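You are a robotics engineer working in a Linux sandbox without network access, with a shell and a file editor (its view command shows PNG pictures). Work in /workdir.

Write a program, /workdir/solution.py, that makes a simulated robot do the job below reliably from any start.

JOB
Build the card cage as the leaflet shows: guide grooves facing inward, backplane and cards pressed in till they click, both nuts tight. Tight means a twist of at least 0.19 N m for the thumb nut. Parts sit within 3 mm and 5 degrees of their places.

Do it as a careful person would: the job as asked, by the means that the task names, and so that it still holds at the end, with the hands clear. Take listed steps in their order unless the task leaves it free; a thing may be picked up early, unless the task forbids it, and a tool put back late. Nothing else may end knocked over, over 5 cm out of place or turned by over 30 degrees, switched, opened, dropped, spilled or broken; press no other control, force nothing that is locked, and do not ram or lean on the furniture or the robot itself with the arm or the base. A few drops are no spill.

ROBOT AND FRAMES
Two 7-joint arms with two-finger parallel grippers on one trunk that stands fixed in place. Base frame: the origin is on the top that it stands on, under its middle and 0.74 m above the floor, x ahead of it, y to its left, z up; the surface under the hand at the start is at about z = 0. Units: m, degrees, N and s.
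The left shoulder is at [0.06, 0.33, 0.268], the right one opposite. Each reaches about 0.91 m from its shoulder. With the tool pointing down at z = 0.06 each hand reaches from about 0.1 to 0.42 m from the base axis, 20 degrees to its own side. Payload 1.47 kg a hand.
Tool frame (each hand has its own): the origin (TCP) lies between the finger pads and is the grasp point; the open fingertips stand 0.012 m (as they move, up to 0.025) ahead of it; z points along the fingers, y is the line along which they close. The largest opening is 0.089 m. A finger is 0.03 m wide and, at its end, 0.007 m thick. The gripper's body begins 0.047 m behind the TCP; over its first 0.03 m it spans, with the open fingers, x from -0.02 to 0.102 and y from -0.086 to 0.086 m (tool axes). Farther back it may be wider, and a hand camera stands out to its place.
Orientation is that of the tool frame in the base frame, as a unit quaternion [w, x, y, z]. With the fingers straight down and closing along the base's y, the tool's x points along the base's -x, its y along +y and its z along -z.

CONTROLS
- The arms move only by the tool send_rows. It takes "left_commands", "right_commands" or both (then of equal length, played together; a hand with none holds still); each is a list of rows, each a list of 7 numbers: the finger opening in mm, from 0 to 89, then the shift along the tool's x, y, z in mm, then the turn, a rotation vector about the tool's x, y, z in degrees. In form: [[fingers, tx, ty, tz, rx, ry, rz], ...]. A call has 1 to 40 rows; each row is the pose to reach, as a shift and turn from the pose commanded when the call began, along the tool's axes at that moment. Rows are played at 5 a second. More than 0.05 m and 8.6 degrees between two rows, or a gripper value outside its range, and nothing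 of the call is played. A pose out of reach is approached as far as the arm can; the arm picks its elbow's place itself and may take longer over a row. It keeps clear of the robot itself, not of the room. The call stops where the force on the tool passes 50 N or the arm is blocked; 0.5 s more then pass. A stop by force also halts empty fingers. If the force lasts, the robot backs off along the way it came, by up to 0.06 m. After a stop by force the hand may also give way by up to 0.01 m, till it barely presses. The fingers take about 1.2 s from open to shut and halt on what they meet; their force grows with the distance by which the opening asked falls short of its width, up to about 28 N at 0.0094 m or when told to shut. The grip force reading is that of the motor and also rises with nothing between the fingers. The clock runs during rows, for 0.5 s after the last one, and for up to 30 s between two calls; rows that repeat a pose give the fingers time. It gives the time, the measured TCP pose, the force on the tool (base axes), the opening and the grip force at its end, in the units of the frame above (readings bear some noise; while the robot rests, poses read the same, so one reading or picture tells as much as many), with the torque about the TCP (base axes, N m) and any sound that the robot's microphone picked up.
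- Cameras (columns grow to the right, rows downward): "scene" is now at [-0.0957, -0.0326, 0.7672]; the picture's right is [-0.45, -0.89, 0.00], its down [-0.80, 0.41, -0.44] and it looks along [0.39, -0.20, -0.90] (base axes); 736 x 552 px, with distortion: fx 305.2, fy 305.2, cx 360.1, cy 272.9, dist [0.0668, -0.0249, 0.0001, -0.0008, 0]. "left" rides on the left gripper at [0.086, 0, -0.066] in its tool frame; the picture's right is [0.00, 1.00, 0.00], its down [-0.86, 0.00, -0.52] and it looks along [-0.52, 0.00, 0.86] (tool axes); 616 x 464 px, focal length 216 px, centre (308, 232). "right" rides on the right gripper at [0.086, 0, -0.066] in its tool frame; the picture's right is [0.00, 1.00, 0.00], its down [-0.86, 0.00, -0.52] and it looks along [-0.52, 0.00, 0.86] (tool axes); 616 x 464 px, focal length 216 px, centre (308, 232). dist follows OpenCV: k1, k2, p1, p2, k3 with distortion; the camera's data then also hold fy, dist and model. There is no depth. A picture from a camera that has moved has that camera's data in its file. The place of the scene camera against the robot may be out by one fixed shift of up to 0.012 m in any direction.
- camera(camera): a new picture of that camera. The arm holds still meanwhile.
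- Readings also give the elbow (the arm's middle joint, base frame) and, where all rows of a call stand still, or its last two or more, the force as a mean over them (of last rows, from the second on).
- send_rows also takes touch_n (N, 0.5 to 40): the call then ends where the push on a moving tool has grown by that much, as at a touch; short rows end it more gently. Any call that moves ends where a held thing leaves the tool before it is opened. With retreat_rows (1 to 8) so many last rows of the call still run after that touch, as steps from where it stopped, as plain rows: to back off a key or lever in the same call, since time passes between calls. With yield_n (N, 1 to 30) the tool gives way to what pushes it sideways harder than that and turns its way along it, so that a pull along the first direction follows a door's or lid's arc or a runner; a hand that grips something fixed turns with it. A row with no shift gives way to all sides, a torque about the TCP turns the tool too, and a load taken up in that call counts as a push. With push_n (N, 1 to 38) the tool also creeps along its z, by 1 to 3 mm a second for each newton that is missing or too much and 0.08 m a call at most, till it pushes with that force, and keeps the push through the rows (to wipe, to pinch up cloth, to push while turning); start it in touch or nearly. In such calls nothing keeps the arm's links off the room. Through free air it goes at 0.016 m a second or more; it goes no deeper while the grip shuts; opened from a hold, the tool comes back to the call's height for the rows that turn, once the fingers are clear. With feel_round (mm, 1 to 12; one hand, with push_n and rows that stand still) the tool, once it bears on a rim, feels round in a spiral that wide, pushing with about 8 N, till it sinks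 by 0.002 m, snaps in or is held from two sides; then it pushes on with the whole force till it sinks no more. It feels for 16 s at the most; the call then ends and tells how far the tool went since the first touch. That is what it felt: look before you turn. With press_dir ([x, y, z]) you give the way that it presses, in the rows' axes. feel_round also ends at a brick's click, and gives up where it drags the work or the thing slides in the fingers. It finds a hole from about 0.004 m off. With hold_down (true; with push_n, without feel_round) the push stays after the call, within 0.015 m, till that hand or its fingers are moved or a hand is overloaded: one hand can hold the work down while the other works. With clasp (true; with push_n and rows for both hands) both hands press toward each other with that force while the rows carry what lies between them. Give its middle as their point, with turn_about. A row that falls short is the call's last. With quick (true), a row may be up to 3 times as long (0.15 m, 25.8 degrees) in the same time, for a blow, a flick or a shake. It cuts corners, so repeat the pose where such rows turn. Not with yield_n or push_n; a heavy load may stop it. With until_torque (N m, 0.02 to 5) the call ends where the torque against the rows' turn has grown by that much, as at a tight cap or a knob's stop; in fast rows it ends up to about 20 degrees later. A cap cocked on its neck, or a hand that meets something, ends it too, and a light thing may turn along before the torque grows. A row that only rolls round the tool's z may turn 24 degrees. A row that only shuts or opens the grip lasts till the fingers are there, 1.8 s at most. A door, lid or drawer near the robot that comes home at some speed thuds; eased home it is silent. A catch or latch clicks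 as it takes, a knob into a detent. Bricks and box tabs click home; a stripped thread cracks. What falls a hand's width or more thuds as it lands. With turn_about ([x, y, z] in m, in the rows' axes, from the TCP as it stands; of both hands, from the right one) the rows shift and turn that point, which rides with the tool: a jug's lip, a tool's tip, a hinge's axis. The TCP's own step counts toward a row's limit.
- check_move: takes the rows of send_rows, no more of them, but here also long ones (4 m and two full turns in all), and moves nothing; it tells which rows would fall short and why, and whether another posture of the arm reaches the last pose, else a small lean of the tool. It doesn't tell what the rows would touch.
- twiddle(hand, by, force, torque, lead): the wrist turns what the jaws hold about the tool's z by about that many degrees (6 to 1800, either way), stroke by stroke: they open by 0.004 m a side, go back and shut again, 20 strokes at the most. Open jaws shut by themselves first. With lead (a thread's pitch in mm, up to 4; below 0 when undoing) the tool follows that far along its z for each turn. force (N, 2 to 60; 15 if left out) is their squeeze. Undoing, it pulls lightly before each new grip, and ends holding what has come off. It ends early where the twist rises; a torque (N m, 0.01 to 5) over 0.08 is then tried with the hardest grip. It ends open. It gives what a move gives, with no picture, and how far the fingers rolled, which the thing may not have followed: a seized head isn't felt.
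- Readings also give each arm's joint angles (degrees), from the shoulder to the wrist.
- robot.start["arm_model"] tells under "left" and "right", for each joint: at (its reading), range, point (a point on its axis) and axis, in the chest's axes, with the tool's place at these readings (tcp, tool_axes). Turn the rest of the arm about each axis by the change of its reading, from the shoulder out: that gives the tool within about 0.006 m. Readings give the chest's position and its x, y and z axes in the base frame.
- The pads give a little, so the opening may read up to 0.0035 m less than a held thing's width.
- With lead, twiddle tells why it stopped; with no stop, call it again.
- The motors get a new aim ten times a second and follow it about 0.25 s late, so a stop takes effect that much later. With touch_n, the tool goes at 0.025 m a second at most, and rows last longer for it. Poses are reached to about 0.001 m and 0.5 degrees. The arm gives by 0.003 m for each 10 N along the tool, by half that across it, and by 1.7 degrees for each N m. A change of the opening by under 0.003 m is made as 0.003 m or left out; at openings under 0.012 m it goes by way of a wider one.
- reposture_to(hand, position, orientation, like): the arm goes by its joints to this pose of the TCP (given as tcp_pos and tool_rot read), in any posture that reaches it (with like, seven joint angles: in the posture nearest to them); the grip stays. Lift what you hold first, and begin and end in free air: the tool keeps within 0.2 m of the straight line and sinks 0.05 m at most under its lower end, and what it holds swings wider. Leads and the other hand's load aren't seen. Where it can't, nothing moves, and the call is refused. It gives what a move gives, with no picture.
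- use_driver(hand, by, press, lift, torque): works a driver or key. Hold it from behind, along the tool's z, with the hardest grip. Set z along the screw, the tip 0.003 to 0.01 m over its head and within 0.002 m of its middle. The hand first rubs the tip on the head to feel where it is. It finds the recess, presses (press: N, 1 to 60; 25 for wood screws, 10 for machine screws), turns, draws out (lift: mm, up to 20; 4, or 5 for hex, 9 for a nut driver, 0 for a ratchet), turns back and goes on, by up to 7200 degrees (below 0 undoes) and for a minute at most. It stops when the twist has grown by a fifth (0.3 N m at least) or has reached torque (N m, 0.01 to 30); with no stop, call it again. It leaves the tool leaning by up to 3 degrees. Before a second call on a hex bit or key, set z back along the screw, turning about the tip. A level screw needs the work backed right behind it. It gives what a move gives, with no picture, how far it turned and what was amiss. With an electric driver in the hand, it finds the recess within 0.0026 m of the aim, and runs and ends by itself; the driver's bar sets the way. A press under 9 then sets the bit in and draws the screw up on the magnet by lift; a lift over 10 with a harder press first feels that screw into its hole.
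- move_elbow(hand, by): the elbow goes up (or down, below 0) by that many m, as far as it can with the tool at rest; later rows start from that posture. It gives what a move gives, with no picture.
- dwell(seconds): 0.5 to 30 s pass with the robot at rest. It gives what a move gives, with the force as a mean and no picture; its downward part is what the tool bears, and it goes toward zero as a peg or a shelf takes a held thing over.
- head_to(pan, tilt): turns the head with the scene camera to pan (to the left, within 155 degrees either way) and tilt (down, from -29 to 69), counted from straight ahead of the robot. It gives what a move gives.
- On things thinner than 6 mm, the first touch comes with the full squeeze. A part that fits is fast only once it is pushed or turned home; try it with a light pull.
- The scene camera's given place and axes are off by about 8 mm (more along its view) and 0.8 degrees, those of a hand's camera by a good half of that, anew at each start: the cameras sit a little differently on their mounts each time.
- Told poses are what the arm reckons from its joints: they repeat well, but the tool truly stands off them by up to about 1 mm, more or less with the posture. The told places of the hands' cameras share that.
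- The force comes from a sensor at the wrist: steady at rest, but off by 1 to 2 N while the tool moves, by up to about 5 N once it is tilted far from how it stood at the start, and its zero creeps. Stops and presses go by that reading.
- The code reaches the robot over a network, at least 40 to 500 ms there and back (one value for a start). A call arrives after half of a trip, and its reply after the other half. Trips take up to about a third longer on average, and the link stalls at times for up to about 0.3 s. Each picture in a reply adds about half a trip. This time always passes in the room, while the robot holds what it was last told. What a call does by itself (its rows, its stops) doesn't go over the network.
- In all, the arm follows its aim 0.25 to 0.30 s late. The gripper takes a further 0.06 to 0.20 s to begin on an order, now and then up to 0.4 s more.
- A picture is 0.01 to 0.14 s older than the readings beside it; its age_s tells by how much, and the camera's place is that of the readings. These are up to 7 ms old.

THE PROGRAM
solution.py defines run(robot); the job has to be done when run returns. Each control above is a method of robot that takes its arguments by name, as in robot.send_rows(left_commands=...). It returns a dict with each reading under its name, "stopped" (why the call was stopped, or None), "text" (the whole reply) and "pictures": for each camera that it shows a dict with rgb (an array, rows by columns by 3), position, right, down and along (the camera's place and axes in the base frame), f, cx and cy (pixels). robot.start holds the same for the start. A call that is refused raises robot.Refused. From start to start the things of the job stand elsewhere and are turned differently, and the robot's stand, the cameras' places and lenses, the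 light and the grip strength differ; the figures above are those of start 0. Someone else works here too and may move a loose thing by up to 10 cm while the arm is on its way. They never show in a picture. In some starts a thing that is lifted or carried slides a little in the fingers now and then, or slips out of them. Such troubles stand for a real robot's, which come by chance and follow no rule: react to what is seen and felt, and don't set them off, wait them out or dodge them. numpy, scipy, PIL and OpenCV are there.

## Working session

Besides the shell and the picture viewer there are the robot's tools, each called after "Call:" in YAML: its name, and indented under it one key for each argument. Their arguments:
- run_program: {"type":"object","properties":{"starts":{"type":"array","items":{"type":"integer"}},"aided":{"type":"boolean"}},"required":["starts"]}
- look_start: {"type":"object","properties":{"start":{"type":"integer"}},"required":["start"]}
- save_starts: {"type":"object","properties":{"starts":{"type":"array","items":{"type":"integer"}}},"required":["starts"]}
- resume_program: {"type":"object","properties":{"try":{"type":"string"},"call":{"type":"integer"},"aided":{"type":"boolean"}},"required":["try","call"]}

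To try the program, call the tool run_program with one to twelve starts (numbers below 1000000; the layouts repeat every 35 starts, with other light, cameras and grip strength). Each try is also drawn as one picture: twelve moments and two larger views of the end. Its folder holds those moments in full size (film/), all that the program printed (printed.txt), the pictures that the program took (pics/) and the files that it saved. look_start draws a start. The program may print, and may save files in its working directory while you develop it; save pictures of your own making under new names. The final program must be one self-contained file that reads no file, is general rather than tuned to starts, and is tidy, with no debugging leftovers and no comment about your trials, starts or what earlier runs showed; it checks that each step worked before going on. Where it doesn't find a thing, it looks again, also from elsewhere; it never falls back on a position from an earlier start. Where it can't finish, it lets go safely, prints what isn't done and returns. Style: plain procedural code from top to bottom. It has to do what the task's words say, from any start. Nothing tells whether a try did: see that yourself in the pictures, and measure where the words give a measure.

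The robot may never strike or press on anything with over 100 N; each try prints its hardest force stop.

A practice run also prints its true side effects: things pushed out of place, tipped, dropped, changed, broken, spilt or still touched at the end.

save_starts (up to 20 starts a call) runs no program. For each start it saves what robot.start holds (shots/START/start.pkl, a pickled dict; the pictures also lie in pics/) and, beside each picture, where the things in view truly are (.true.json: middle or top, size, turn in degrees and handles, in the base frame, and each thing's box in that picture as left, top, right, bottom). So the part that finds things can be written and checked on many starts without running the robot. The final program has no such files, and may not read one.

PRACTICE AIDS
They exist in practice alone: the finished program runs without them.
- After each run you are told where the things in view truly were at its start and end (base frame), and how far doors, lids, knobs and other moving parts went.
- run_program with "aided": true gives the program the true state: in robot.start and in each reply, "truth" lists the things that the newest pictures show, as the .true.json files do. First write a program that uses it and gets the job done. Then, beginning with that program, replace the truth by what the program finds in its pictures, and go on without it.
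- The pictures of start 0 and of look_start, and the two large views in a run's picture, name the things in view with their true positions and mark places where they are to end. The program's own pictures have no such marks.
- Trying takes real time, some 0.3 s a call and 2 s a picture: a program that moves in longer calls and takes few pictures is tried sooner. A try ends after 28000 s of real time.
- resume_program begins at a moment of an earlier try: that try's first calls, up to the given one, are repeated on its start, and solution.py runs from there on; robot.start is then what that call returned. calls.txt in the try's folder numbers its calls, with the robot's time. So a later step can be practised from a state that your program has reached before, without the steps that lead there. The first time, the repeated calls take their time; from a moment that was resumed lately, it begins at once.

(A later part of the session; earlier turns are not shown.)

```bash
cd /workdir && grep -v "^  \[" runs/012_start1/log.txt | cut -c1-170 | head -150
```

```text
   cand rack [345.28   1.79 -90.06] 0.95 0.67
   cand holder [374.02 488.88  89.96] 0.78 0.58
   cand holder [373.75 448.8   89.9 ] 0.69 0.4
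   cand cage [308.16 244.92 174.28] 0.91 0.5
   cand cage [309.14 249.42  -5.36] 0.91 0.53
   cand cage [268.28 249.05 174.3 ] 0.86 0.27
   cand cage [269.03 249.46  -5.84] 0.86 0.26
   cand cage [346.22 241.24 174.33] 0.85 0.26
   cand backplane [170.35 554.9   50.62] 0.88 0.62
   cand backplane [ 170.33  554.11 -129.28] 0.88 0.74
   cand rack [344.86  -0.12 -90.02] 0.95 0.84
   cand holder [374.93 495.16  90.01] 0.78 0.82
   cand holder [374.87 455.09  90.07] 0.71 0.54
   cand cage [307.95 247.17  -5.66] 0.93 0.8
   cand cage [307.99 247.21 174.25] 0.93 0.67
   cand cage [268.13 250.96  -5.59] 0.88 0.3
   cand cage [268.16 251.15 174.33] 0.88 0.32
   cand cage [347.69 243.18 174.29] 0.87 0.33
   cand backplane [169.43 557.86  50.3 ] 0.93 0.7
   cand backplane [ 169.27  557.93 -129.69] 0.92 0.83
   cand leaflet [494.07 332.4  -81.26] 0.94 0.85
   cand bar [ 288.74 -244.83   88.77] 0.84 0.9
   cand first nut [111.44  12.12  -0.13] 0.99 0.95
   cand first nut [178.17  77.84   0.06] 0.98 0.98
   cand second nut [111.44  12.12  -0.13] 0.99 0.95
survey: missing [] mounts [array([-2.08,  0.71, -7.34,  0.37,  0.05,  0.17]), array([ 3.41, -0.08, -4.34, -0.13,  0.35,  0.28])]
==== backplane at call 34
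PLAN backplane left 10 [ -20.     -6.     28.49 -127.28  127.28    0.  ] (252.8, 64.4) (261.4, -18.5)
   refit backplane 0.87 [ 0.46 -0.23  0.9  -0.13 -0.01 -0.06] TRUE-EST [-1.   0.7  1.3] yaw -0.2 tilt 0
   refit backplane 0.9 [ 0.29  0.17 -0.18 -0.    0.   -0.03] TRUE-EST [-1.3  0.6  1.5] yaw -0.2 tilt 0
   refit cage 0.84 [-0.18  0.82 -0.66  0.16 -0.03 -0.03] TRUE-EST [0.2 0.  0.8] yaw -0.3 tilt 0
   refit cage 0.87 [ 0.19  0.17  0.8   0.   -0.    0.01] TRUE-EST [-0.  -0.2  0. ] yaw -0.3 tilt 0
   load backplane 0.33 [ 0.64  0.    0.13 -0.04 -1.4   0.04] TRUE-EST [-0.1  0.2 -3.7] yaw -0.4 tilt 3
   let in backplane (0.0, 0.0) [-0.4   0.11  9.55  0.11 -0.02  0.04]
   refit cage 0.84 [-0.11 -0.25 -0.11 -0.    0.   -0.01] TRUE-EST [0.1 0.1 0.1] yaw -0.3 tilt 0
   load backplane 0.32 [-0.25  0.01  0.51  0.02 -0.79 -0.13] TRUE-EST [ 1.   0.5 -2.9] yaw -0.5 tilt 4
   let in backplane (0.0, 0.0) [ 0.39  0.01  6.65  0.34 -0.32 -0.38]
   refit cage 0.86 [ 0.06 -0.1   0.02  0.   -0.   -0.01] TRUE-EST [0.  0.2 0.1] yaw -0.3 tilt 0
   load backplane 0.3 [ 0.05 -0.06  0.64  0.04 -0.35  0.  ] TRUE-EST [ 0.3  0.1 -2.4] yaw -0.6 tilt 2
   let in backplane (0.0, 1.0) [-0.04 -0.17  5.86 -0.38  0.17  0.43]
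   refit cage 0.86 [-0.18  0.05  0.1  -0.    0.    0.02] TRUE-EST [0.2 0.1 0. ] yaw -0.3 tilt 0
   load backplane 0.29 [-0.07 -0.06  0.6   0.03 -0.64  0.08] TRUE-EST [ 0.5 -0.2 -1.3] yaw -0.1 tilt 1
   let in backplane (0.0, -1.0) [ 0.28  0.53  3.44  0.19 -0.12  0.02]
   refit cage 0.83 [ 0.19  0.03 -0.28 -0.    0.   -0.01] TRUE-EST [-0.   0.1  0.3] yaw -0.3 tilt 0
   rider backplane 0.82 [-0.06 -0.02 -0.9  -0.31 -0.1   0.16] TRUE-EST [0.1 0.1 1.7] yaw -0.5 tilt 0
==== guide 1 at call 72
PLAN guide 1 left 11 [  -0.     -0.     91.93 -127.28  127.28    0.  ] (307.5, 20.0) (195.0, -7.2)
   refit holder 0.93 [-0.35  0.59  0.24  0.09 -0.11 -0.12] 
   rider guide 1 0.96 [ 0.   -0.16 -0.02  0.06 -0.07  0.04] TRUE-EST [ 0.2 -0.6  2.2] yaw 0.1 tilt 0
   refit cage 0.83 [-0.   -0.2  -0.22  0.    0.    0.04] TRUE-EST [-0.   0.3  0.5] yaw -0.3 tilt 0
   refit cage 0.83 [ 0.12  0.12  0.33 -0.   -0.   -0.06] TRUE-EST [-0.1  0.2  0.2] yaw -0.3 tilt 0
   load guide 1 0.84 [-0.21 -0.03 -0.08 -0.04 -0.06  0.  ] TRUE-EST [0.3 0.6 2.5] yaw -0.4 tilt 0
   let in guide 1 (0.0, 0.0) [-0.4   0.12 -1.75 -0.02  0.27  0.12]
   refit cage 0.82 [-0.06 -0.13 -0.05  0.   -0.   -0.01] TRUE-EST [-0.1  0.3  0.2] yaw -0.3 tilt 0
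   rider guide 1 0.96 [-0.08 -0.64 -0.68  0.48  0.02 -0.01] TRUE-EST [0.6 0.7 0.9] yaw -0.3 tilt 0
==== guide 2 at call 89
PLAN guide 2 left 7 [  -0.     -0.     91.93 -127.28  127.28    0.  ] (322.7, 26.7) (235.1, -7.0)
   refit holder 0.89 [-0.15  0.51  0.11 -0.    0.   -0.  ] 
   rider guide 2 0.96 [ 0.01 -0.22 -0.02  0.08 -0.05  0.04] TRUE-EST [ 0.3 -0.9  2.1] yaw 0.1 tilt 0
   refit cage 0.82 [-0.27  0.07 -0.51 -0.    0.    0.02] TRUE-EST [0.2 0.3 0.7] yaw -0.3 tilt 0
   refit cage 0.83 [ 0.14  0.28  0.52  0.   -0.   -0.01] TRUE-EST [ 0.1 -0.   0.2] yaw -0.3 tilt 0
   load guide 2 0.87 [-0.11 -0.06 -0.06 -0.01  0.01  0.  ] TRUE-EST [ 0.4 -0.6  2.4] yaw -0.3 tilt 0
   let in guide 2 (0.0, 0.0) [-0.27  0.05 -1.99  0.12  0.02 -0.12]
   refit cage 0.82 [-0.12  0.16  0.01  0.   -0.    0.02] TRUE-EST [ 0.2 -0.2  0.2] yaw -0.3 tilt 0
   rider guide 2 0.99 [-0.19 -0.71 -0.54  0.5  -0.06 -0.06] TRUE-EST [0.2 0.2 0.7] yaw -0.2 tilt 0
==== guide 3 at call 106
PLAN guide 3 left 4 [  -0.     -0.     91.93 -127.28  127.28    0.  ] (342.0, 32.7) (274.8, -6.7)
   refit holder 0.9 [ 0.11 -0.09 -0.07  0.   -0.    0.09] 
   rider guide 3 0.99 [ 0.06 -0.13  0.    0.04 -0.04  0.06] TRUE-EST [ 0.2 -0.9  2.1] yaw -0.0 tilt 0
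   refit cage 0.82 [-0.02 -0.37 -0.45 -0.    0.   -0.02] TRUE-EST [0.2 0.2 0.7] yaw -0.3 tilt 0
   refit cage 0.82 [-0.14  0.05  0.26  0.    0.   -0.02] TRUE-EST [0.3 0.1 0.4] yaw -0.3 tilt 0
   load guide 3 0.9 [-0.18  0.03 -0.21 -0.11 -0.08  0.  ] TRUE-EST [ 0.6 -0.4  2.5] yaw -0.1 tilt 0
   let in guide 3 (0.0, 0.0) [-0.19  0.32 16.37  0.19  0.19 -0.11]
   refit cage 0.81 [ 0.2   0.06 -0.06 -0.   -0.   -0.01] TRUE-EST [0.1 0.1 0.5] yaw -0.3 tilt 0
   load guide 3 0.87 [ 0.   -0.04  0.02  0.02 -0.01 -0.  ] TRUE-EST [ 0.3 -0.5  2.4] yaw -0.1 tilt 0
   let in guide 3 (0.0, 0.0) [ 0.55 -0.13 16.26 -0.19 -0.09 -0.1 ]
   refit cage 0.82 [ 0.   -0.06  0.23  0.    0.    0.02] TRUE-EST [0.1 0.1 0.2] yaw -0.3 tilt 0
   load guide 3 0.88 [-0.01  0.01 -0.05 -0.03  0.01  0.  ] TRUE-EST [ 0.9 -0.   1.9] yaw -0.1 tilt 0
   let in guide 3 (0.0, 1.0) [-0.39 -0.43 -2.03 -0.12  0.03  0.29]
   refit cage 0.84 [ 0.14  0.03 -0.07 -0.   -0.   -0.  ] TRUE-EST [-0.   0.1  0.3] yaw -0.3 tilt 0
   rider guide 3 0.98 [-0.06 -0.44 -0.5   0.38  0.   -0.09] TRUE-EST [-0.1  1.1  0.8] yaw 0.8 tilt 0
==== guide 4 at call 131
PLAN guide 4 left 4 [  -0.     -0.     91.93 -127.28  127.28    0.  ] (365.3, 38.0) (315.0, -6.6)
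   refit holder 0.9 [-0.11 -0.28  0.12  0.    0.    0.08] 
   rider guide 4 0.91 [ 0.08 -0.2  -0.02  0.08 -0.03  0.06] TRUE-EST [ 0.3 -0.6  2. ] yaw -0.1 tilt 0
   refit cage 0.81 [-0.26 -0.14 -0.37  0.    0.   -0.09] TRUE-EST [0.2 0.2 0.7] yaw -0.2 tilt 0
   refit cage 0.78 [ 0.14  0.3   0.42 -0.    0.    0.1 ] TRUE-EST [ 0.1 -0.1  0.2] yaw -0.3 tilt 0
   load guide 4 0.89 [-0.3  -0.   -0.14 -0.1  -0.28  0.  ] TRUE-EST [0.5 0.1 1.4] yaw -0.3 tilt 0
   let in guide 4 (0.0, 0.0) [ 0.54 -0.13 16.15 -0.15  0.    0.03]
   refit cage 0.8 [-0.07 -0.12 -0.21 -0.    0.    0.01] TRUE-EST [0.2 0.1 0.5] yaw -0.3 tilt 0
   load guide 4 0.91 [-0.05 -0.02  0.02 -0.08 -0.04  0.  ] TRUE-EST [0.2 0.1 1.5] yaw -0.3 tilt 0
   let in guide 4 (0.0, 0.0) [-0.17  0.58 -1.46  0.23 -0.23  0.03]
   refit cage 0.8 [-0.05  0.11 -0.02 -0.   -0.   -0.01] TRUE-EST [ 0.2 -0.   0.5] yaw -0.3 tilt 0
   rider guide 4 0.97 [ 0.01 -0.49 -0.5   0.4  -0.02 -0.06] TRUE-EST [0.3 1.  1. ] yaw -0.2 tilt 0
==== guide 5 at call 152
PLAN guide 5 left 4 [  0.     0.    91.93 127.28 127.28  -0.  ] (407.6, 33.4) (333.0, -24.8)
   refit holder 0.91 [ 0.18  0.23  0.08  0.    0.   -0.04] 
   rider guide 5 0.94 [ 0.01  0.12  0.03 -0.02  0.04  0.01] TRUE-EST [-0.2  0.9  1.9] yaw -0.0 tilt 0
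   refit cage 0.78 [ 0.29 -0.06 -0.05  0.    0.    0.02] TRUE-EST [-0.1  0.   0.5] yaw -0.3 tilt 0
   refit cage 0.82 [-0.17 -0.1  -0.01 -0.   -0.   -0.07] TRUE-EST [0.1 0.1 0.5] yaw -0.2 tilt 0
   load guide 5 0.81 [-0.31 -0.19 -0.03  0.04 -0.15 -0.01] TRUE-EST [-0.7  0.7  2.5] yaw -0.3 tilt 0
   let in guide 5 (0.0, 0.0) [-0.15 -0.62 15.51 -0.22  0.03  0.1 ]
   refit cage 0.82 [-0.07  0.06  0.32  0.    0.    0.03] TRUE-EST [0.2 0.1 0.2] yaw -0.3 tilt 0
   load guide 5 0.88 [-0.11  0.01  0.04 -0.1  -0.01  0.  ] TRUE-EST [-0.3  0.6  2.5] yaw -0.2 tilt 0
   let in guide 5 (0.0, 0.0) [ 0.15  0.6  16.76  0.18 -0.29 -0.1 ]
   refit cage 0.84 [-0.01  0.13 -0.25 -0.   -0.   -0.04] TRUE-EST [ 0.2 -0.1  0.5] yaw -0.2 tilt 0
   load guide 5 0.84 [-0.08  0.   -0.01 -0.09  0.09  0.  ] TRUE-EST [-0.6  0.6  2.8] yaw -0.2 tilt 0
   let in guide 5 (0.0, 1.0) [ 0.41 -0.52 16.71  0.01  0.01 -0.05]
   refit cage 0.81 [-0.03 -0.17 -0.02  0.   -0.    0.01] TRUE-EST [0.2 0.1 0.5] yaw -0.2 tilt 0
   load guide 5 0.85 [-0.1  -0.   -0.05 -0.09  0.01 -0.  ] TRUE-EST [-0.2  0.8  2. ] yaw -0.2 tilt 0
   let in guide 5 (0.0, -1.0) [-0.45  0.67 -1.74  0.1   0.01 -0.06]
   refit cage 0.81 [ 0.1  -0.07  0.11 -0.    0.    0.07] TRUE-EST [0.1 0.2 0.4] yaw -0.3 tilt 0
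   rider guide 5 0.91 [-0.07  0.27 -0.35 -0.25 -0.04  0.01] TRUE-EST [-0.5 -0.4  0.7] yaw -0.3 tilt 0
==== guide 6 at call 181
PLAN guide 6 left 3 [  0.     0.    91.93 127.28 127.28  -0.  ] (387.0, 28.5) (295.7, -27.4)
   refit holder 0.91 [-0.15 -0.03 -0.35 -0.   -0.    0.  ] 
   rider guide 6 0.92 [ 0.02  0.14  0.03 -0.03 -0.01 -0.02] TRUE-EST [-0.3  0.8  2.3] yaw -0.0 tilt 0
   refit cage 0.78 [ 0.09 -0.21 -0.44  0.   -0.   -0.  ] TRUE-EST [0.  0.4 0.8] yaw -0.3 tilt 0
   refit cage 0.83 [ 0.19  0.38  0.64 -0.   -0.   -0.01] TRUE-EST [-0.2 -0.   0.2] yaw -0.3 tilt 0
   load guide 6 0.88 [-0.43 -0.22 -0.09  0.02 -0.31 -0.01] TRUE-EST [-0.6  0.4  2.4] yaw -0.4 tilt 0
   let in guide 6 (0.0, 0.0) [-0.2  -0.55 -2.06 -0.35  0.09  0.14]
   refit cage 0.82 [-0.39 -0.16 -0.18  0.    0.   -0.01] TRUE-EST [0.2 0.1 0.4] yaw -0.3 tilt 0
   rider guide 6 0.91 [-0.03  0.17 -0.51 -0.27  0.01  0.01] TRUE-EST [-0.5 -0.3  0.9] yaw -0.3 tilt 0
==== guide 7 at call 198
PLAN guide 7 left 4 [  0.     0.    91.93 127.28 127.28  -0.  ] (369.5, 23.1) (258.8, -30.6)
   refit holder 0.92 [-0.08  0.24  0.1   0.    0.    0.06] 
   rider guide 7 0.94 [ 0.01  0.08  0.03 -0.01  0.    0.01] TRUE-EST [-0.4  1.1  2.2] yaw -0.1 tilt 0
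   refit cage 0.78 [ 0.34  0.   -0.51  0.   -0.    0.02] TRUE-EST [-0.1  0.1  0.9] yaw -0.3 tilt 0
   refit cage 0.8 [-0.01 -0.02  0.56 -0.   -0.   -0.01] TRUE-EST [-0.1  0.2  0.3] yaw -0.3 tilt 0
   load guide 7 0.86 [-0.4  -0.05 -0.04 -0.09 -0.2   0.01] TRUE-EST [-0.1  0.7  1.9] yaw -0.4 tilt 0
   let in guide 7 (0.0, 0.0) [ 0.68 -0.13 15.61 -0.12  0.14  0.12]
   refit cage 0.8 [0.1  0.   0.   0.   0.   0.03] TRUE-EST [-0.2  0.2  0.3] yaw -0.3 tilt 0
   load guide 7 0.9 [-0.25 -0.09 -0.02 -0.05 -0.11  0.  ] TRUE-EST [-0.   0.6  2.1] yaw -0.4 tilt 0
   let in guide 7 (0.0, 0.0) [-0.12 -0.63 15.33  0.11 -0.38  0.09]
   refit cage 0.83 [-0.39 -0.06  0.04 -0.    0.    0.02] TRUE-EST [0.2 0.2 0.3] yaw -0.3 tilt 0
   load guide 7 0.86 [-0.09  0.04 -0.   -0.08  0.04  0.  ] TRUE-EST [-0.1  0.4  2.2] yaw -0.4 tilt 0
   let in guide 7 (0.0, 1.0) [ 0.1   1.09 17.92 -0.03  0.02  0.07]
   refit cage 0.82 [ 0.08  0.13  0.11 -0.   -0.   -0.02] TRUE-EST [0.1 0.1 0.2] yaw -0.3 tilt 0
   load guide 7 0.87 [-0.12  0.    0.03 -0.05  0.08  0.  ] TRUE-EST [-0.   0.5  2. ] yaw -0.1 tilt 0
   let in guide 7 (0.0, -1.0) [-0.16 -0.13 -2.21  0.13  0.06 -0.16]
   refit cage 0.81 [ 0.08  0.05 -0.08 -0.    0.    0.01] TRUE-EST [0.  0.  0.2] yaw -0.3 tilt 0
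   rider guide 7 0.96 [ 0.    0.11 -0.35 -0.18 -0.05  0.02] TRUE-EST [-0.1 -0.1  0.6] yaw -0.3 tilt 0
==== guide 8 at call 227
PLAN guide 8 left 7 [  0.     0.    91.93 127.28 127.28  -0.  ] (355.6, 17.1) (223.3, -34.9)
   refit holder 0.94 [ 0.03  0.11 -0.13 -0.   -0.   -0.05] 
   rider guide 8 0.94 [ 0.02  0.12  0.03 -0.02 -0.02  0.  ] TRUE-EST [-0.4  1.2  2.3] yaw -0.0 tilt 0
   refit cage 0.76 [-0.03 -0.18 -0.5   0.   -0.    0.02] TRUE-EST [0.1 0.2 0.7] yaw -0.3 tilt 0
   refit cage 0.78 [ 0.12  0.27  0.55 -0.   -0.   -0.03] TRUE-EST [-0.1 -0.   0.2] yaw -0.3 tilt 0
   load guide 8 0.85 [-0.31 -0.04 -0.03 -0.07 -0.08  0.  ] TRUE-EST [0.1 0.7 2.6] yaw -0.4 tilt 0
   let in guide 8 (0.0, 0.0) [ 0.15 -0.42 15.61 -0.22 -0.32  0.1 ]
```

```bash
cd /workdir && tail -42 runs/012_start3/log.txt | cut -c1-200 | head -24; echo; tail -50 runs/012_start9/log.txt | cut -c1-200 | head -22; echo; grep -n "guide 6 at" runs/012_start6/log.txt; sed -n '/guide 6 at/,$p' runs/012_start6/log.txt | cut -c1-190 | head -60
```

```text
   cand cage [259.43 -59.39 -89.76] 0.85 0.26
   cand backplane [ 131.29  139.17 -123.43] 0.94 0.73
   cand backplane [131.27 138.98  56.67] 0.94 0.59
   cand rack [ 294.66 -349.91  -90.12] 0.87 0.81
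   cand holder [324.49 144.63  90.04] 0.79 0.73
   cand cage [ 260.06 -100.43  -90.15] 0.93 0.84
   cand cage [ 260.03 -100.39   89.84] 0.93 0.65
   cand cage [260.11 -60.38 -90.17] 0.85 0.34
   cand cage [260.14 -60.39  89.79] 0.85 0.37
   cand backplane [ 130.74  139.13 -123.38] 0.95 0.77
   cand backplane [130.74 138.92  56.7 ] 0.94 0.58
   cand leaflet [454.31 -28.7  -92.06] 0.91 0.95
   cand bar [ 129.79 -131.41    4.2 ] 0.98 0.94
   cand first nut [ 416.11 -340.1    -0.03] 0.92 0.93
   cand first nut [ 161.98 -480.93    0.03] 0.9 0.88
   cand second nut [ 161.98 -480.93    0.03] 0.9 0.88
survey: missing [] mounts [array([ 0.95, -0.5 ,  3.66, -0.01,  0.15,  0.05]), array([-1.54,  1.25,  7.78, -0.37, -0.03,  0.26])]
==== backplane at call 34
PLAN backplane left 10 [ 20.     9.    28.49 127.28 127.28  -0.  ] (203.6, -69.7) (474.6, -65.1)
  [35] 76s repo l  p=[128.2 117.8 176.2] F=[0.1, 0.2, -0.1] M=[-0.04, 0.03, 0.0] g=88.8  
  [36] camera left 
   refit backplane 0.9 [-0.24 -0.05 -0.03 -0.48 -0.18  0.07] TRUE-EST [-1.2  0.6  2.8] yaw 0.3 tilt 0
  [37] 78s send l  p=[128.4 117.7 175.8] F=[0.1, 0.1, 0.0] M=[-0.03, 0.03, 0.01] g=25.6  
  [38] 80s send l  p=[127.9 118.3  50.9] F=[0.1, 0.2, -0.1] M=[-0.04, 0.02, 0.01] g=25.6  

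   load bar 0.87 [-0.33  0.01  1.03  0.01 -0.16  0.08] TRUE-EST [-0.6  0.8  3.8] yaw 179.6 tilt 0
  [302] 519s send l {'touch_n': 3.5} p=[395.3  98.3 147.1] F=[0.3, -0.7, -0.5] M=[0.0, 0.07, 0.0] g=16.0  
   let in bar (0.0, 0.0) [ 0.24  0.07 13.12  0.05 -0.03 -0.15]
  [303] 521s send l  p=[395.8  98.6 147.4] F=[0.9, 0.0, 0.5] M=[0.0, 0.13, 0.0] g=30.4  
  [304] 522s send l  p=[395.5  98.  181.7] F=[0.8, -0.2, 0.6] M=[0.01, 0.13, -0.01] g=30.4  
  [305] camera left 
   refit cage 0.71 [-0.14 -0.15  0.12  0.    0.    0.04] TRUE-EST [-0.5  1.   1.1] yaw -0.4 tilt 0
   rider bar 0.71 [ 0.25 -0.37 -1.07  0.17  0.04 -0.03] TRUE-EST [-0.8  0.5  2.2] yaw 179.6 tilt 0
==== first nut at call 305
PLAN first nut left 5 [  0.     0.    27.85 127.28 127.28  -0.  ] (571.8, -77.4) (372.2, -13.8)
  [305] reposture_to REFUSED it found no way there; nothing moved
Traceback (most recent call last):
  File "solution.py", line 841, in use
    note_reply(getattr(state['robot'], control)(**arguments))
               ~~~~~~~~~~~~~~~~~~~~~~~~~~~~~~~~^^^^^^^^^^^^^
  File "solution.py", line 1269, in f
    r = getattr(self._r, name)(**a)

307:==== guide 6 at call 198
==== guide 6 at call 198
PLAN guide 6 right 4 [  0.     0.    91.93 127.28 127.28  -0.  ] (401.7, 58.1) (399.7, 1.5)
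  [199] 286s repo r  p=[272.9  10.9 173.9] F=[0.0, 1.2, -0.1] M=[-0.19, -0.01, 0.0] g=28.5  
  [200] 287s send r  p=[272.7  10.9 173.8] F=[0.0, 0.9, 0.2] M=[-0.15, -0.01, 0.0] g=28.5  
  [201] 288s send r  p=[272.9  11.1 127. ] F=[0.0, 1.0, 0.2] M=[-0.17, -0.01, 0.0] g=28.5  
  [202] camera right 
   refit holder 0.82 [ 0.01  0.44 -0.    0.    0.    0.17] 
   rider guide 6 0.86 [-0.04  0.32  0.01 -0.1   0.    0.02] TRUE-EST [0.5 0.6 1.1] yaw -0.0 tilt 0
  [203] 290s send r {'touch_n': 5} p=[273.   10.9  94.2] F=[0.1, 1.1, 0.3] M=[-0.17, 0.01, 0.0] g=27.9  
  [204] 292s send r  p=[272.9  10.7  93.8] F=[0.2, 1.2, 0.2] M=[-0.18, 0.04, 0.01] g=13.9  
  [205] 294s send r  p=[272.4  10.5 241.4] F=[0.4, 1.2, -0.3] M=[-0.18, 0.05, 0.0] g=13.9  
  [206] 296s repo r  p=[ 459.9 -319.   241.3] F=[0.2, 1.2, 0.2] M=[-0.18, 0.04, 0.0] g=13.9  
  [207] camera right 
   refit cage 0.74 [ 0.27 -0.11  0.11 -0.   -0.   -0.  ] TRUE-EST [-0.4 -0.7 -0.6] yaw 0.6 tilt 0
  [208] 298s send r  p=[ 460.6 -319.6  241.2] F=[0.2, 1.0, 0.1] M=[-0.16, 0.03, 0.0] g=13.9  
  [209] 300s send r  p=[ 459.6 -319.8  129.8] F=[0.3, 1.1, 0.3] M=[-0.16, 0.04, 0.01] g=13.9  
  [210] camera right 
   refit cage 0.76 [-0.21  0.29 -0.01  0.   -0.    0.04] TRUE-EST [-0.1 -1.  -0.6] yaw 0.6 tilt 0
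   load guide 6 0.9 [-0.07 -0.14 -0.15 -0.04 -0.19 -0.  ] TRUE-EST [-0.3  1.2  1.2] yaw 0.5 tilt 0
  [211] 301s send r {'touch_n': 3.5} p=[ 459.7 -318.9  115.9] F=[0.2, 1.1, 0.3] M=[-0.16, 0.04, 0.0] g=13.9 STOP stopped in row 2 (right hand): the force on the tool changed by as much as wa
   let in guide 6 (0.0, 0.0) [-0.07 -0.24 15.18  0.12 -0.03  0.17]
  [212] 302s send r  p=[ 459.7 -318.9  120.9] F=[0.1, 1.1, 0.1] M=[-0.18, 0.01, -0.01] g=13.9  
  [213] 303s send r  p=[ 460.  -319.6  130.3] F=[0.2, 1.1, 0.1] M=[-0.18, 0.04, -0.01] g=13.9  
  [214] camera right 
   refit cage 0.74 [ 0.02 -0.02  0.22 -0.   -0.   -0.01] TRUE-EST [-0.2 -1.  -0.8] yaw 0.6 tilt 0
   load guide 6 0.88 [ 0.01  0.   -0.12 -0.06 -0.07  0.  ] TRUE-EST [0.1 0.8 1.5] yaw 0.5 tilt 0
  [215] 305s send r {'touch_n': 3.5} p=[ 460.1 -319.2  116.1] F=[0.2, 1.3, 0.1] M=[-0.14, 0.08, 0.0] g=13.9 STOP stopped in row 2 (right hand): the force on the tool changed by as much as wa
   let in guide 6 (0.0, 0.0) [-0.19 -0.1  15.29 -0.1  -0.05  0.18]
  [216] 306s send r  p=[ 460.2 -319.4  121.3] F=[0.1, 1.0, 0.2] M=[-0.16, 0.03, 0.0] g=13.9  
  [217] 307s send r  p=[ 459.2 -320.   130.8] F=[0.2, 1.1, 0.1] M=[-0.17, 0.02, 0.0] g=13.9  
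  [218] camera right 
   refit cage 0.76 [-0.04 -0.06 -0.09  0.   -0.    0.  ] TRUE-EST [-0.1 -0.9 -0.7] yaw 0.6 tilt 0
   load guide 6 0.9 [ 0.04 -0.01 -0.13 -0.08 -0.03  0.  ] TRUE-EST [-0.   1.5  0.9] yaw 0.0 tilt 0
  [219] 308s send r {'touch_n': 3.5} p=[ 460.2 -320.9  119.1] F=[-0.4, 1.6, 0.6] M=[-0.16, 0.09, 0.0] g=13.9 STOP stopped in row 2 (right hand): the force on the tool changed by as much as w
   let in guide 6 (0.0, 1.0) [ 0.78  0.26 18.52 -0.13 -0.13 -0.33]
  [220] 309s send r  p=[ 460.2 -321.1  123.9] F=[0.3, 1.0, 0.2] M=[-0.15, 0.05, 0.0] g=13.9  
  [221] 310s send r  p=[ 459.7 -319.2  130.1] F=[0.0, 1.0, 0.3] M=[-0.16, -0.01, 0.0] g=13.9  
  [222] camera right 
   refit cage 0.77 [0.04 0.09 0.02 0.   0.   0.02] TRUE-EST [-0.2 -1.  -0.7] yaw 0.6 tilt 0
   load guide 6 0.86 [ 0.21 -0.02 -0.01 -0.01  0.17  0.  ] TRUE-EST [ 0.4  0.9 -0.2] yaw -0.3 tilt 0
  [223] 312s send r {'touch_n': 3.5} p=[ 459.3 -318.4  118.2] F=[0.4, 0.5, 1.1] M=[-0.19, 0.03, 0.0] g=13.9 STOP stopped in row 2 (right hand): the force on the tool changed by as much as wa
   let in guide 6 (0.0, -1.0) [-0.56  0.7  17.58  0.35  0.27 -0.2 ]
  [224] 313s send r  p=[ 459.4 -318.2  122.3] F=[0.1, 1.0, 0.0] M=[-0.15, 0.02, 0.0] g=13.9  
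  [225] 314s send r  p=[ 459.1 -319.3  129.5] F=[0.2, 1.0, -0.1] M=[-0.15, 0.03, 0.0] g=13.9  
  [226] camera right 
   refit cage 0.78 [-0.13  0.03 -0.11 -0.    0.   -0.04] TRUE-EST [-0.  -1.1 -0.6] yaw 0.6 tilt 0
   load guide 6 0.86 [ 0.07  0.01 -0.08 -0.13  0.01  0.  ] TRUE-EST [-0.4  1.4 -0.9] yaw 0.3 tilt 0
  [227] 316s send r {'touch_n': 3.5} p=[ 458.7 -319.6  116.1] F=[1.3, 1.1, -0.3] M=[-0.09, -0.1, 0.0] g=13.9 STOP stopped in row 2 (right hand): the force on the tool changed by as much as w
   let in guide 6 (1.0, 0.0) [-0.25 -0.16 15.7  -0.01  0.09  0.35]
  [228] 316s send r  p=[ 458.8 -319.6  120.1] F=[0.4, 0.9, 0.1] M=[-0.15, 0.05, 0.0] g=13.9  
  [229] 318s send r  p=[ 459.8 -319.2  129.3] F=[0.3, 1.0, -0.1] M=[-0.17, 0.03, 0.0] g=13.9  
  [230] camera right 
   refit cage 0.78 [ 0.21 -0.17 -0.13  0.   -0.    0.01] TRUE-EST [-0.2 -0.9 -0.5] yaw 0.6 tilt 0
   load guide 6 0.89 [ 0.18 -0.09  0.04  0.06  0.16 -0.  ] TRUE-EST [-0.1 -0.  -0.3] yaw -0.2 tilt 0
  [231] 319s send r {'touch_n': 3.5} p=[ 460.8 -318.5  118.7] F=[-0.1, 0.6, 0.3] M=[-0.15, 0.06, 0.01] g=13.9 STOP stopped in row 2 (right hand): the force on the tool changed by as much as 
   let in guide 6 (-1.0, 0.0) [ 0.1  -0.49 18.41 -0.41 -0.26 -0.07]
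  [232] 320s send r  p=[ 460.7 -318.3  123.3] F=[0.5, 1.0, 0.3] M=[-0.16, 0.07, 0.0] g=13.9  
  [233] 321s send r  p=[ 459.  -318.9  129.2] F=[0.4, 0.9, 0.2] M=[-0.15, 0.04, 0.0] g=13.9  
  [234] camera right 
   refit cage 0.78 [ 0.13 -0.02  0.11  0.    0.   -0.01] TRUE-EST [-0.4 -0.9 -0.6] yaw 0.6 tilt 0
```

```bash
cd /workdir && sed -n '/==== red card/,$p' runs/012_start1/log.txt | sed 's/stopped in row \([0-9]*\) ([a-z]* hand): the force on the tool changed.*/row\1 touch/' | cut -c1-165 | awk 'NR<=42 || /====|let in|load|rider|twid|nut h|TWIST|snap/' | head -120
```

```text
==== red card at call 276
PLAN red card left 13 [  0.     0.   108.5  127.28 127.28  -0.  ] (452.9, -51.0) (203.1, -22.0)
  [277] 394s repo l  p=[345.8 -22.6 175. ] F=[0.1, -0.2, 0.1] M=[0.02, 0.01, 0.01] g=28.4  
  [278] 395s send l  p=[345.7 -22.1 175.3] F=[0.1, -0.4, 0.1] M=[0.05, 0.0, 0.01] g=28.4  
  [279] 396s send l  p=[345.1 -22.1 137.1] F=[0.1, -0.3, 0.2] M=[0.03, 0.0, 0.0] g=28.4  
  [280] camera left 
   refit rack 0.8 [ 0.15  0.17 -0.06 -0.01 -0.32  0.04] 
   rider red card 0.91 [0.01 0.06 0.08 0.1  0.03 0.14] TRUE-EST [-0.3 -0.   1.8] yaw -0.2 tilt 0
  [281] 399s send l {'touch_n': 5} p=[345.2 -21.9 111.9] F=[0.0, 0.0, 0.3] M=[-0.02, -0.01, 0.01] g=28.4  
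  [282] 400s send l  p=[345.1 -21.8 111.9] F=[-0.5, -0.1, 0.6] M=[0.05, -0.07, 0.01] g=12.8  
  [283] 402s send l  p=[345.4 -21.  249.9] F=[0.0, -0.1, -0.4] M=[0.01, 0.0, 0.0] g=12.8  
  [284] 404s repo l  p=[248.2 254.3 250.1] F=[-0.1, -0.3, -0.4] M=[0.03, -0.03, 0.0] g=12.8  
  [285] camera left 
   refit cage 0.72 [-0.08 -0.28 -0.49  0.    0.    0.05] TRUE-EST [0.1 0.5 0.6] yaw -0.3 tilt 0
  [286] 405s send l  p=[248.5 253.9 250.3] F=[-0.2, -0.1, -0.5] M=[0.01, -0.03, 0.0] g=12.8  
  [287] 407s send l  p=[248.9 253.8 207.8] F=[0.4, -0.4, -0.2] M=[0.06, 0.05, 0.01] g=12.8  
  [288] camera left 
   refit cage 0.72 [ 0.02 -0.06  0.08  0.   -0.    0.  ] TRUE-EST [0.1 0.6 0.5] yaw -0.3 tilt 0
   load red card 0.76 [ 0.02 -0.01 -0.02 -0.   -0.13  0.07] TRUE-EST [0.8 0.4 1.7] yaw -0.1 tilt 0
  [289] 412s send l {'touch_n': 3.5} p=[248.5 253.7 130.5] F=[-0.3, 0.0, 0.6] M=[0.05, -0.02, 0.0] g=12.8 STOP row8 touch
   let in red card (0.0, 0.0) [-0.12 -0.34  0.85 -0.27 -0.09 -0.01]
  [290] 413s send l  p=[249.5 253.7 130.2] F=[-2.1, 0.7, 7.4] M=[0.13, 0.19, 0.0] g=12.8  
  [291] 414s send l  p=[250.  253.5 129.9] F=[-2.7, 1.3, 14.7] M=[0.21, 0.23, 0.0] g=12.8  
  [292] 416s send l  p=[249.6 253.7 129.2] F=[-5.7, 2.7, 20.2] M=[0.26, 0.22, 0.01] g=12.8  heard: snap
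  [293] 417s send l  p=[248.9 253.8 129.3] F=[-2.6, 0.3, 1.8] M=[0.09, -0.07, 0.01] g=12.8  
  [294] 418s send l  p=[249.8 254.1 129.2] F=[-0.1, -0.4, 0.0] M=[0.05, -0.02, 0.01] g=26.0  
  [295] 420s send l  p=[249.9 253.6 162.6] F=[-0.2, -0.3, -0.1] M=[0.04, -0.03, 0.0] g=26.0  
  [296] camera left 
   refit cage 0.71 [ 0.    0.03 -0.15 -0.   -0.   -0.  ] TRUE-EST [0.1 0.5 0.7] yaw -0.3 tilt 0
   rider red card 0.87 [-0.15  0.37 -0.14  0.3   0.05  0.18] TRUE-EST [0.9 0.6 1.3] yaw -0.5 tilt 0
  [297] 421s send l  p=[249.5 253.2 175.1] F=[-0.2, -0.5, -0.1] M=[0.06, -0.05, 0.0] g=26.0  
==== green card at call 297
PLAN green card left 8 [  0.     0.   108.5  127.28 127.28  -0.  ] (388.7, -42.8) (241.8, -19.5)
  [298] 424s repo l  p=[345.5  66.  175. ] F=[0.0, 0.2, 0.4] M=[-0.03, -0.01, 0.0] g=26.0  
  [299] 425s send l  p=[345.6  66.5 175.1] F=[0.1, 0.0, 0.3] M=[-0.01, 0.01, 0.0] g=26.0  
  [300] 426s send l  p=[345.4  66.5 137.2] F=[0.0, 0.1, 0.3] M=[-0.03, -0.01, 0.0] g=26.0  
  [301] camera left 
   refit rack 0.81 [ 0.   -0.29 -0.24  0.    0.   -0.06] 
   rider green card 0.9 [ 0.04 -0.03  0.2   0.02  0.05  0.08] TRUE-EST [-0.3  0.3  1.9] yaw -0.0 tilt 0
  [302] 428s send l {'touch_n': 5} p=[345.7  66.2 111.4] F=[-0.1, -0.3, 0.1] M=[0.02, -0.02, 0.01] g=26.0  
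  [303] 430s send l  p=[345.7  66.2 111.5] F=[-0.2, -0.5, 0.1] M=[0.03, -0.08, 0.01] g=13.2  
  [304] 432s send l  p=[345.4  66.5 250.7] F=[0.1, -0.4, -0.4] M=[0.05, 0.01, 0.0] g=13.2  
   load green card 0.8 [ 0.18 -0.01  0.07  0.06 -0.16  0.  ] TRUE-EST [ 0.3 -0.   2.2] yaw -0.4 tilt 0
   let in green card (0.0, 0.0) [-0.    0.47  1.08  0.42 -0.08 -0.27]
  [314] 447s send l  p=[289.3 249.9 128.9] F=[-7.5, 3.4, 21.5] M=[0.01, 0.22, 0.02] g=13.2  heard: snap
   rider green card 0.87 [-0.14  0.41 -0.1   0.15  0.01 -0.18] TRUE-EST [0.1 0.2 1.3] yaw -0.1 tilt 0
==== blue card at call 319
   rider blue card 0.92 [0.02 0.04 0.12 0.08 0.03 0.13] TRUE-EST [-0.5 -0.   1.6] yaw -0.1 tilt 0
   load blue card 0.76 [ 0.1  -0.08  0.12  0.16 -0.17 -0.11] TRUE-EST [ 0.5 -0.1  1.2] yaw -0.3 tilt 0
   let in blue card (0.0, 0.0) [ 0.    0.18  1.6  -0.09  0.16 -0.16]
  [335] 478s send l  p=[329.2 245.6 129.3] F=[-4.8, 3.3, 19.5] M=[0.12, 0.31, -0.01] g=13.2  heard: snap
   rider blue card 0.88 [-0.05  0.38 -0.28  0.26 -0.02 -0.02] TRUE-EST [0.3 0.4 1.3] yaw -0.3 tilt 0
==== yellow card at call 340
   rider yellow card 0.86 [ 0.14 -0.09  0.2   0.04  0.09  0.12] TRUE-EST [-0.2  0.2  1.8] yaw -0.2 tilt 0
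   load yellow card 0.8 [-0.26 -0.04 -0.19 -0.01  0.36  0.05] TRUE-EST [ 0.9 -0.4  0.7] yaw -0.3 tilt 0
   let in yellow card (0.0, 0.0) [-0.11  0.26  1.74  0.02 -0.02  0.02]
  [356] 508s send l  p=[369.2 241.9 129.5] F=[-6.5, 1.8, 20.2] M=[0.23, 0.21, 0.06] g=13.2  heard: snap
   rider yellow card 0.93 [ 0.05  0.6  -0.09  0.25 -0.03  0.09] TRUE-EST [0.2 0.  1.2] yaw -0.4 tilt 0
==== bar at call 361
   load bar 0.82 [ 0.25 -0.05  1.38  0.01 -0.06  0.02] TRUE-EST [-0.  -0.9  1.8] yaw 179.8 tilt 1
   let in bar (0.0, 0.0) [-0.07 -0.01 12.97  0.07 -0.14 -0.23]
   rider bar 0.78 [ 0.22  0.1  -1.03  0.15  0.01 -0.1 ] TRUE-EST [-0.  -0.4  2.2] yaw 179.8 tilt 0
==== first nut at call 378
   load first nut 0.9 [-0.11 -0.06  0.45 -0.    0.53  0.  ] TRUE-EST [-283.9   69.1 -136.7] yaw 10.7 tilt 0
   let in first nut (0.0, 0.0) [-0.03 -0.89  6.61 -0.42  0.01 -0.02]
   rider first nut 0.88 [ 0.02 -0.44 -0.46 -0.15  0.03  0.  ] TRUE-EST [-284.    69.  -119.9] yaw 10.7 tilt 0
TWIST first nut left 14.348744033347213 (153.2, -16.0)
  [400] 631s twid l {'by': 1800, 'torque': 0.28} p=[208.2 288.3 144.6] F=[0.0, 0.0, 0.2] M=[-0.01, -0.02, 0.0] g=37.6  fingers rolled: 1110.0 | strokes: 7
   nut height 117.60176314678118
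  [403] 716s twid l {'by': 1800, 'torque': 0.28} p=[207.8 288.1 140.5] F=[-0.1, 0.3, 0.4] M=[-0.06, -0.02, 0.01] g=37.2 STOP the twist at the wrist rose to the torqu
   nut height 113.50309850928333
==== second nut at call 406
   load second nut 0.64 [-0.17 -0.04 -0.09 -0.    0.18  0.  ] TRUE-EST [ 0.7  2.2 -0.1] yaw -174.3 tilt 0
   let in second nut (0.0, 0.0) [-0.1   0.29  5.76  0.26  0.01  0.1 ]
   rider second nut 0.69 [-0.12  0.61 -0.87  0.11  0.02  0.01] TRUE-EST [ 0.1  2.2 -0.1] yaw -174.1 tilt 0
TWIST second nut left 12.666666666666666 (358.0, -9.9)
  [440] 844s twid l {'by': 1800, 'torque': 0.28} p=[414.5 267.4 144.7] F=[-0.1, 0.5, 0.1] M=[-0.08, -0.01, 0.0] g=37.6  fingers rolled: 1180.0 | strokes: 7
   nut height 117.70271540996313
  [443] 911s twid l {'by': 1800, 'torque': 0.28} p=[415.  267.5 141. ] F=[-0.1, 0.2, 0.7] M=[-0.03, -0.03, 0.0] g=37.2 STOP the twist at the wrist rose to the torque
   nut height 113.99942631614154
```

```bash
cd /workdir && grep -h "let in\|load [a-z]* card\|load back\|load bar" runs/012_start9/log.txt | cut -c1-150;  grep -h "let in" runs/012_start6/log.txt | cut -c1-150; tail -4 runs/012_start1/log.txt | cut -c1-250
```

```text
   load backplane 0.69 [-0.18 -0.05 -0.04  0.09  0.19 -0.01] TRUE-EST [-0.8  2.1  2.2] yaw -0.5 tilt 0
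   let in backplane (0.0, 0.0) [-0.09  0.32  0.02  0.09  0.19 -0.05]
   let in guide 1 (0.0, 0.0) [-0.05 -0.1  -1.98 -0.23  0.06 -0.13]
   let in guide 2 (0.0, 0.0) [-0.09  0.25 -1.81  0.06  0.08  0.08]
   let in guide 3 (0.0, 0.0) [-0.32 -0.34 16.25 -0.15  0.01  0.05]
   let in guide 3 (0.0, 0.0) [ 0.34  0.48 -1.33  0.18  0.03  0.05]
   let in guide 4 (0.0, 0.0) [ 0.42  0.41 -1.6   0.33 -0.01  0.17]
   let in guide 5 (0.0, 0.0) [-0.63 -0.2  16.6  -0.15  0.19  0.14]
   let in guide 5 (0.0, 0.0) [ 0.26  0.04 -0.68 -0.04 -0.14 -0.37]
   let in guide 6 (0.0, 0.0) [ 0.28 -0.4  -0.73 -0.05 -0.07 -0.08]
   let in guide 7 (0.0, 0.0) [-0.17 -0.1  -1.38  0.06  0.08  0.09]
   let in guide 8 (0.0, 0.0) [-0.02 -0.3  -2.2  -0.03 -0.11 -0.14]
   load red card 0.81 [0.52 0.02 0.52 0.05 0.7  0.02] TRUE-EST [-1.7  0.5  1.4] yaw -0.4 tilt 0
   let in red card (0.0, 0.0) [-0.36  1.19 65.58 -1.21  0.   -0.17]
   load red card 0.78 [ 0.19 -0.01 -0.11  0.05 -0.11  0.05] TRUE-EST [-0.7 -0.5  1.5] yaw 0.2 tilt 0
   let in red card (0.0, 0.0) [ 0.53  2.02  1.79  1.35 -0.16  0.25]
   load green card 0.79 [ 0.3  -0.03 -0.08 -0.03  0.19  0.06] TRUE-EST [-0.5  0.6  2. ] yaw 0.5 tilt 0
   let in green card (0.0, 0.0) [-0.17  0.29  0.68 -0.03  0.07 -0.06]
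   load blue card 0.8 [ 0.47 -0.07  0.19  0.07  0.1   0.01] TRUE-EST [-0.7  1.   2. ] yaw -0.5 tilt 0
   let in blue card (0.0, 0.0) [ 0.26  0.61  1.05  0.11 -0.15  0.11]
   load yellow card 0.72 [-0.06  0.03 -0.06 -0.09  0.47  0.11] TRUE-EST [-1.4  1.4  2.4] yaw -0.3 tilt 1
   let in yellow card (0.0, 0.0) [ 0.34  0.13  1.1   0.09 -0.33 -0.06]
   load bar 0.87 [-0.33  0.01  1.03  0.01 -0.16  0.08] TRUE-EST [-0.6  0.8  3.8] yaw 179.6 tilt 0
   let in bar (0.0, 0.0) [ 0.24  0.07 13.12  0.05 -0.03 -0.15]
   let in backplane (0.0, 0.0) [ 0.01 -0.3   0.06 -0.32 -0.08 -0.15]
   let in guide 1 (0.0, 0.0) [-0.01 -0.2  -1.52 -0.08 -0.07 -0.24]
   let in guide 2 (0.0, 0.0) [ 0.02  0.2  -1.69  0.06  0.01  0.18]
   let in guide 3 (0.0, 0.0) [ 0.11 -0.01 -1.27  0.14  0.16  0.17]
   let in guide 4 (0.0, 0.0) [ 0.59 -0.11 -0.93  0.16 -0.17  0.07]
   let in guide 5 (0.0, 0.0) [-0.33 -0.13 16.33  0.1   0.07 -0.06]
   let in guide 5 (0.0, 0.0) [-0.34 -0.7  16.23 -0.14  0.01 -0.09]
   let in guide 5 (0.0, 1.0) [ 0.9   0.68 18.44 -0.17 -0.15  0.29]
   let in guide 5 (0.0, -1.0) [-0.57 -0.12 16.41  0.25 -0.06 -0.05]
   let in guide 5 (1.0, 0.0) [-0.42 -0.42 16.35 -0.19  0.   -0.06]
   let in guide 5 (-1.0, 0.0) [ 0.44  0.47 16.94  0.28 -0.04 -0.18]
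   let in guide 5 (1.3, 1.3) [-0.    0.73 18.54 -0.1   0.33 -0.07]
   let in guide 5 (-1.3, -1.3) [ 0.55 -0.27 16.82  0.26 -0.22  0.45]
   let in guide 5 (1.3, -1.3) [-0.81  0.03 -1.16  0.02  0.28 -0.08]
   let in guide 6 (0.0, 0.0) [-0.07 -0.24 15.18  0.12 -0.03  0.17]
   let in guide 6 (0.0, 0.0) [-0.19 -0.1  15.29 -0.1  -0.05  0.18]
   let in guide 6 (0.0, 1.0) [ 0.78  0.26 18.52 -0.13 -0.13 -0.33]
   let in guide 6 (0.0, -1.0) [-0.56  0.7  17.58  0.35  0.27 -0.2 ]
   let in guide 6 (1.0, 0.0) [-0.25 -0.16 15.7  -0.01  0.09  0.35]
   let in guide 6 (-1.0, 0.0) [ 0.1  -0.49 18.41 -0.41 -0.26 -0.07]
   let in guide 6 (1.3, 1.3) [-0.09 -0.26 18.27  0.01  0.19 -0.16]
   let in guide 6 (-1.3, -1.3) [ 0.23  0.22 18.42  0.07 -0.01 -0.18]
   let in guide 6 (1.3, -1.3) [ 0.06  0.08 18.47  0.1  -0.06  0.35]
   let in guide 6 (-1.3, 1.3) [ 0.25  0.24 18.28 -0.13 -0.16 -0.2 ]
  [445] 913s send l  p=[414.9 268.1 174.9] F=[0.1, 0.0, 0.6] M=[-0.01, 0.0, 0.0] g=37.2  
  [446] camera left 
   refit cage 0.76 [ 0.45  0.07  0.32 -0.   -0.    0.11] TRUE-EST [-0.2  0.5  1. ] yaw -0.3 tilt 0
cpu 34.910751793
```

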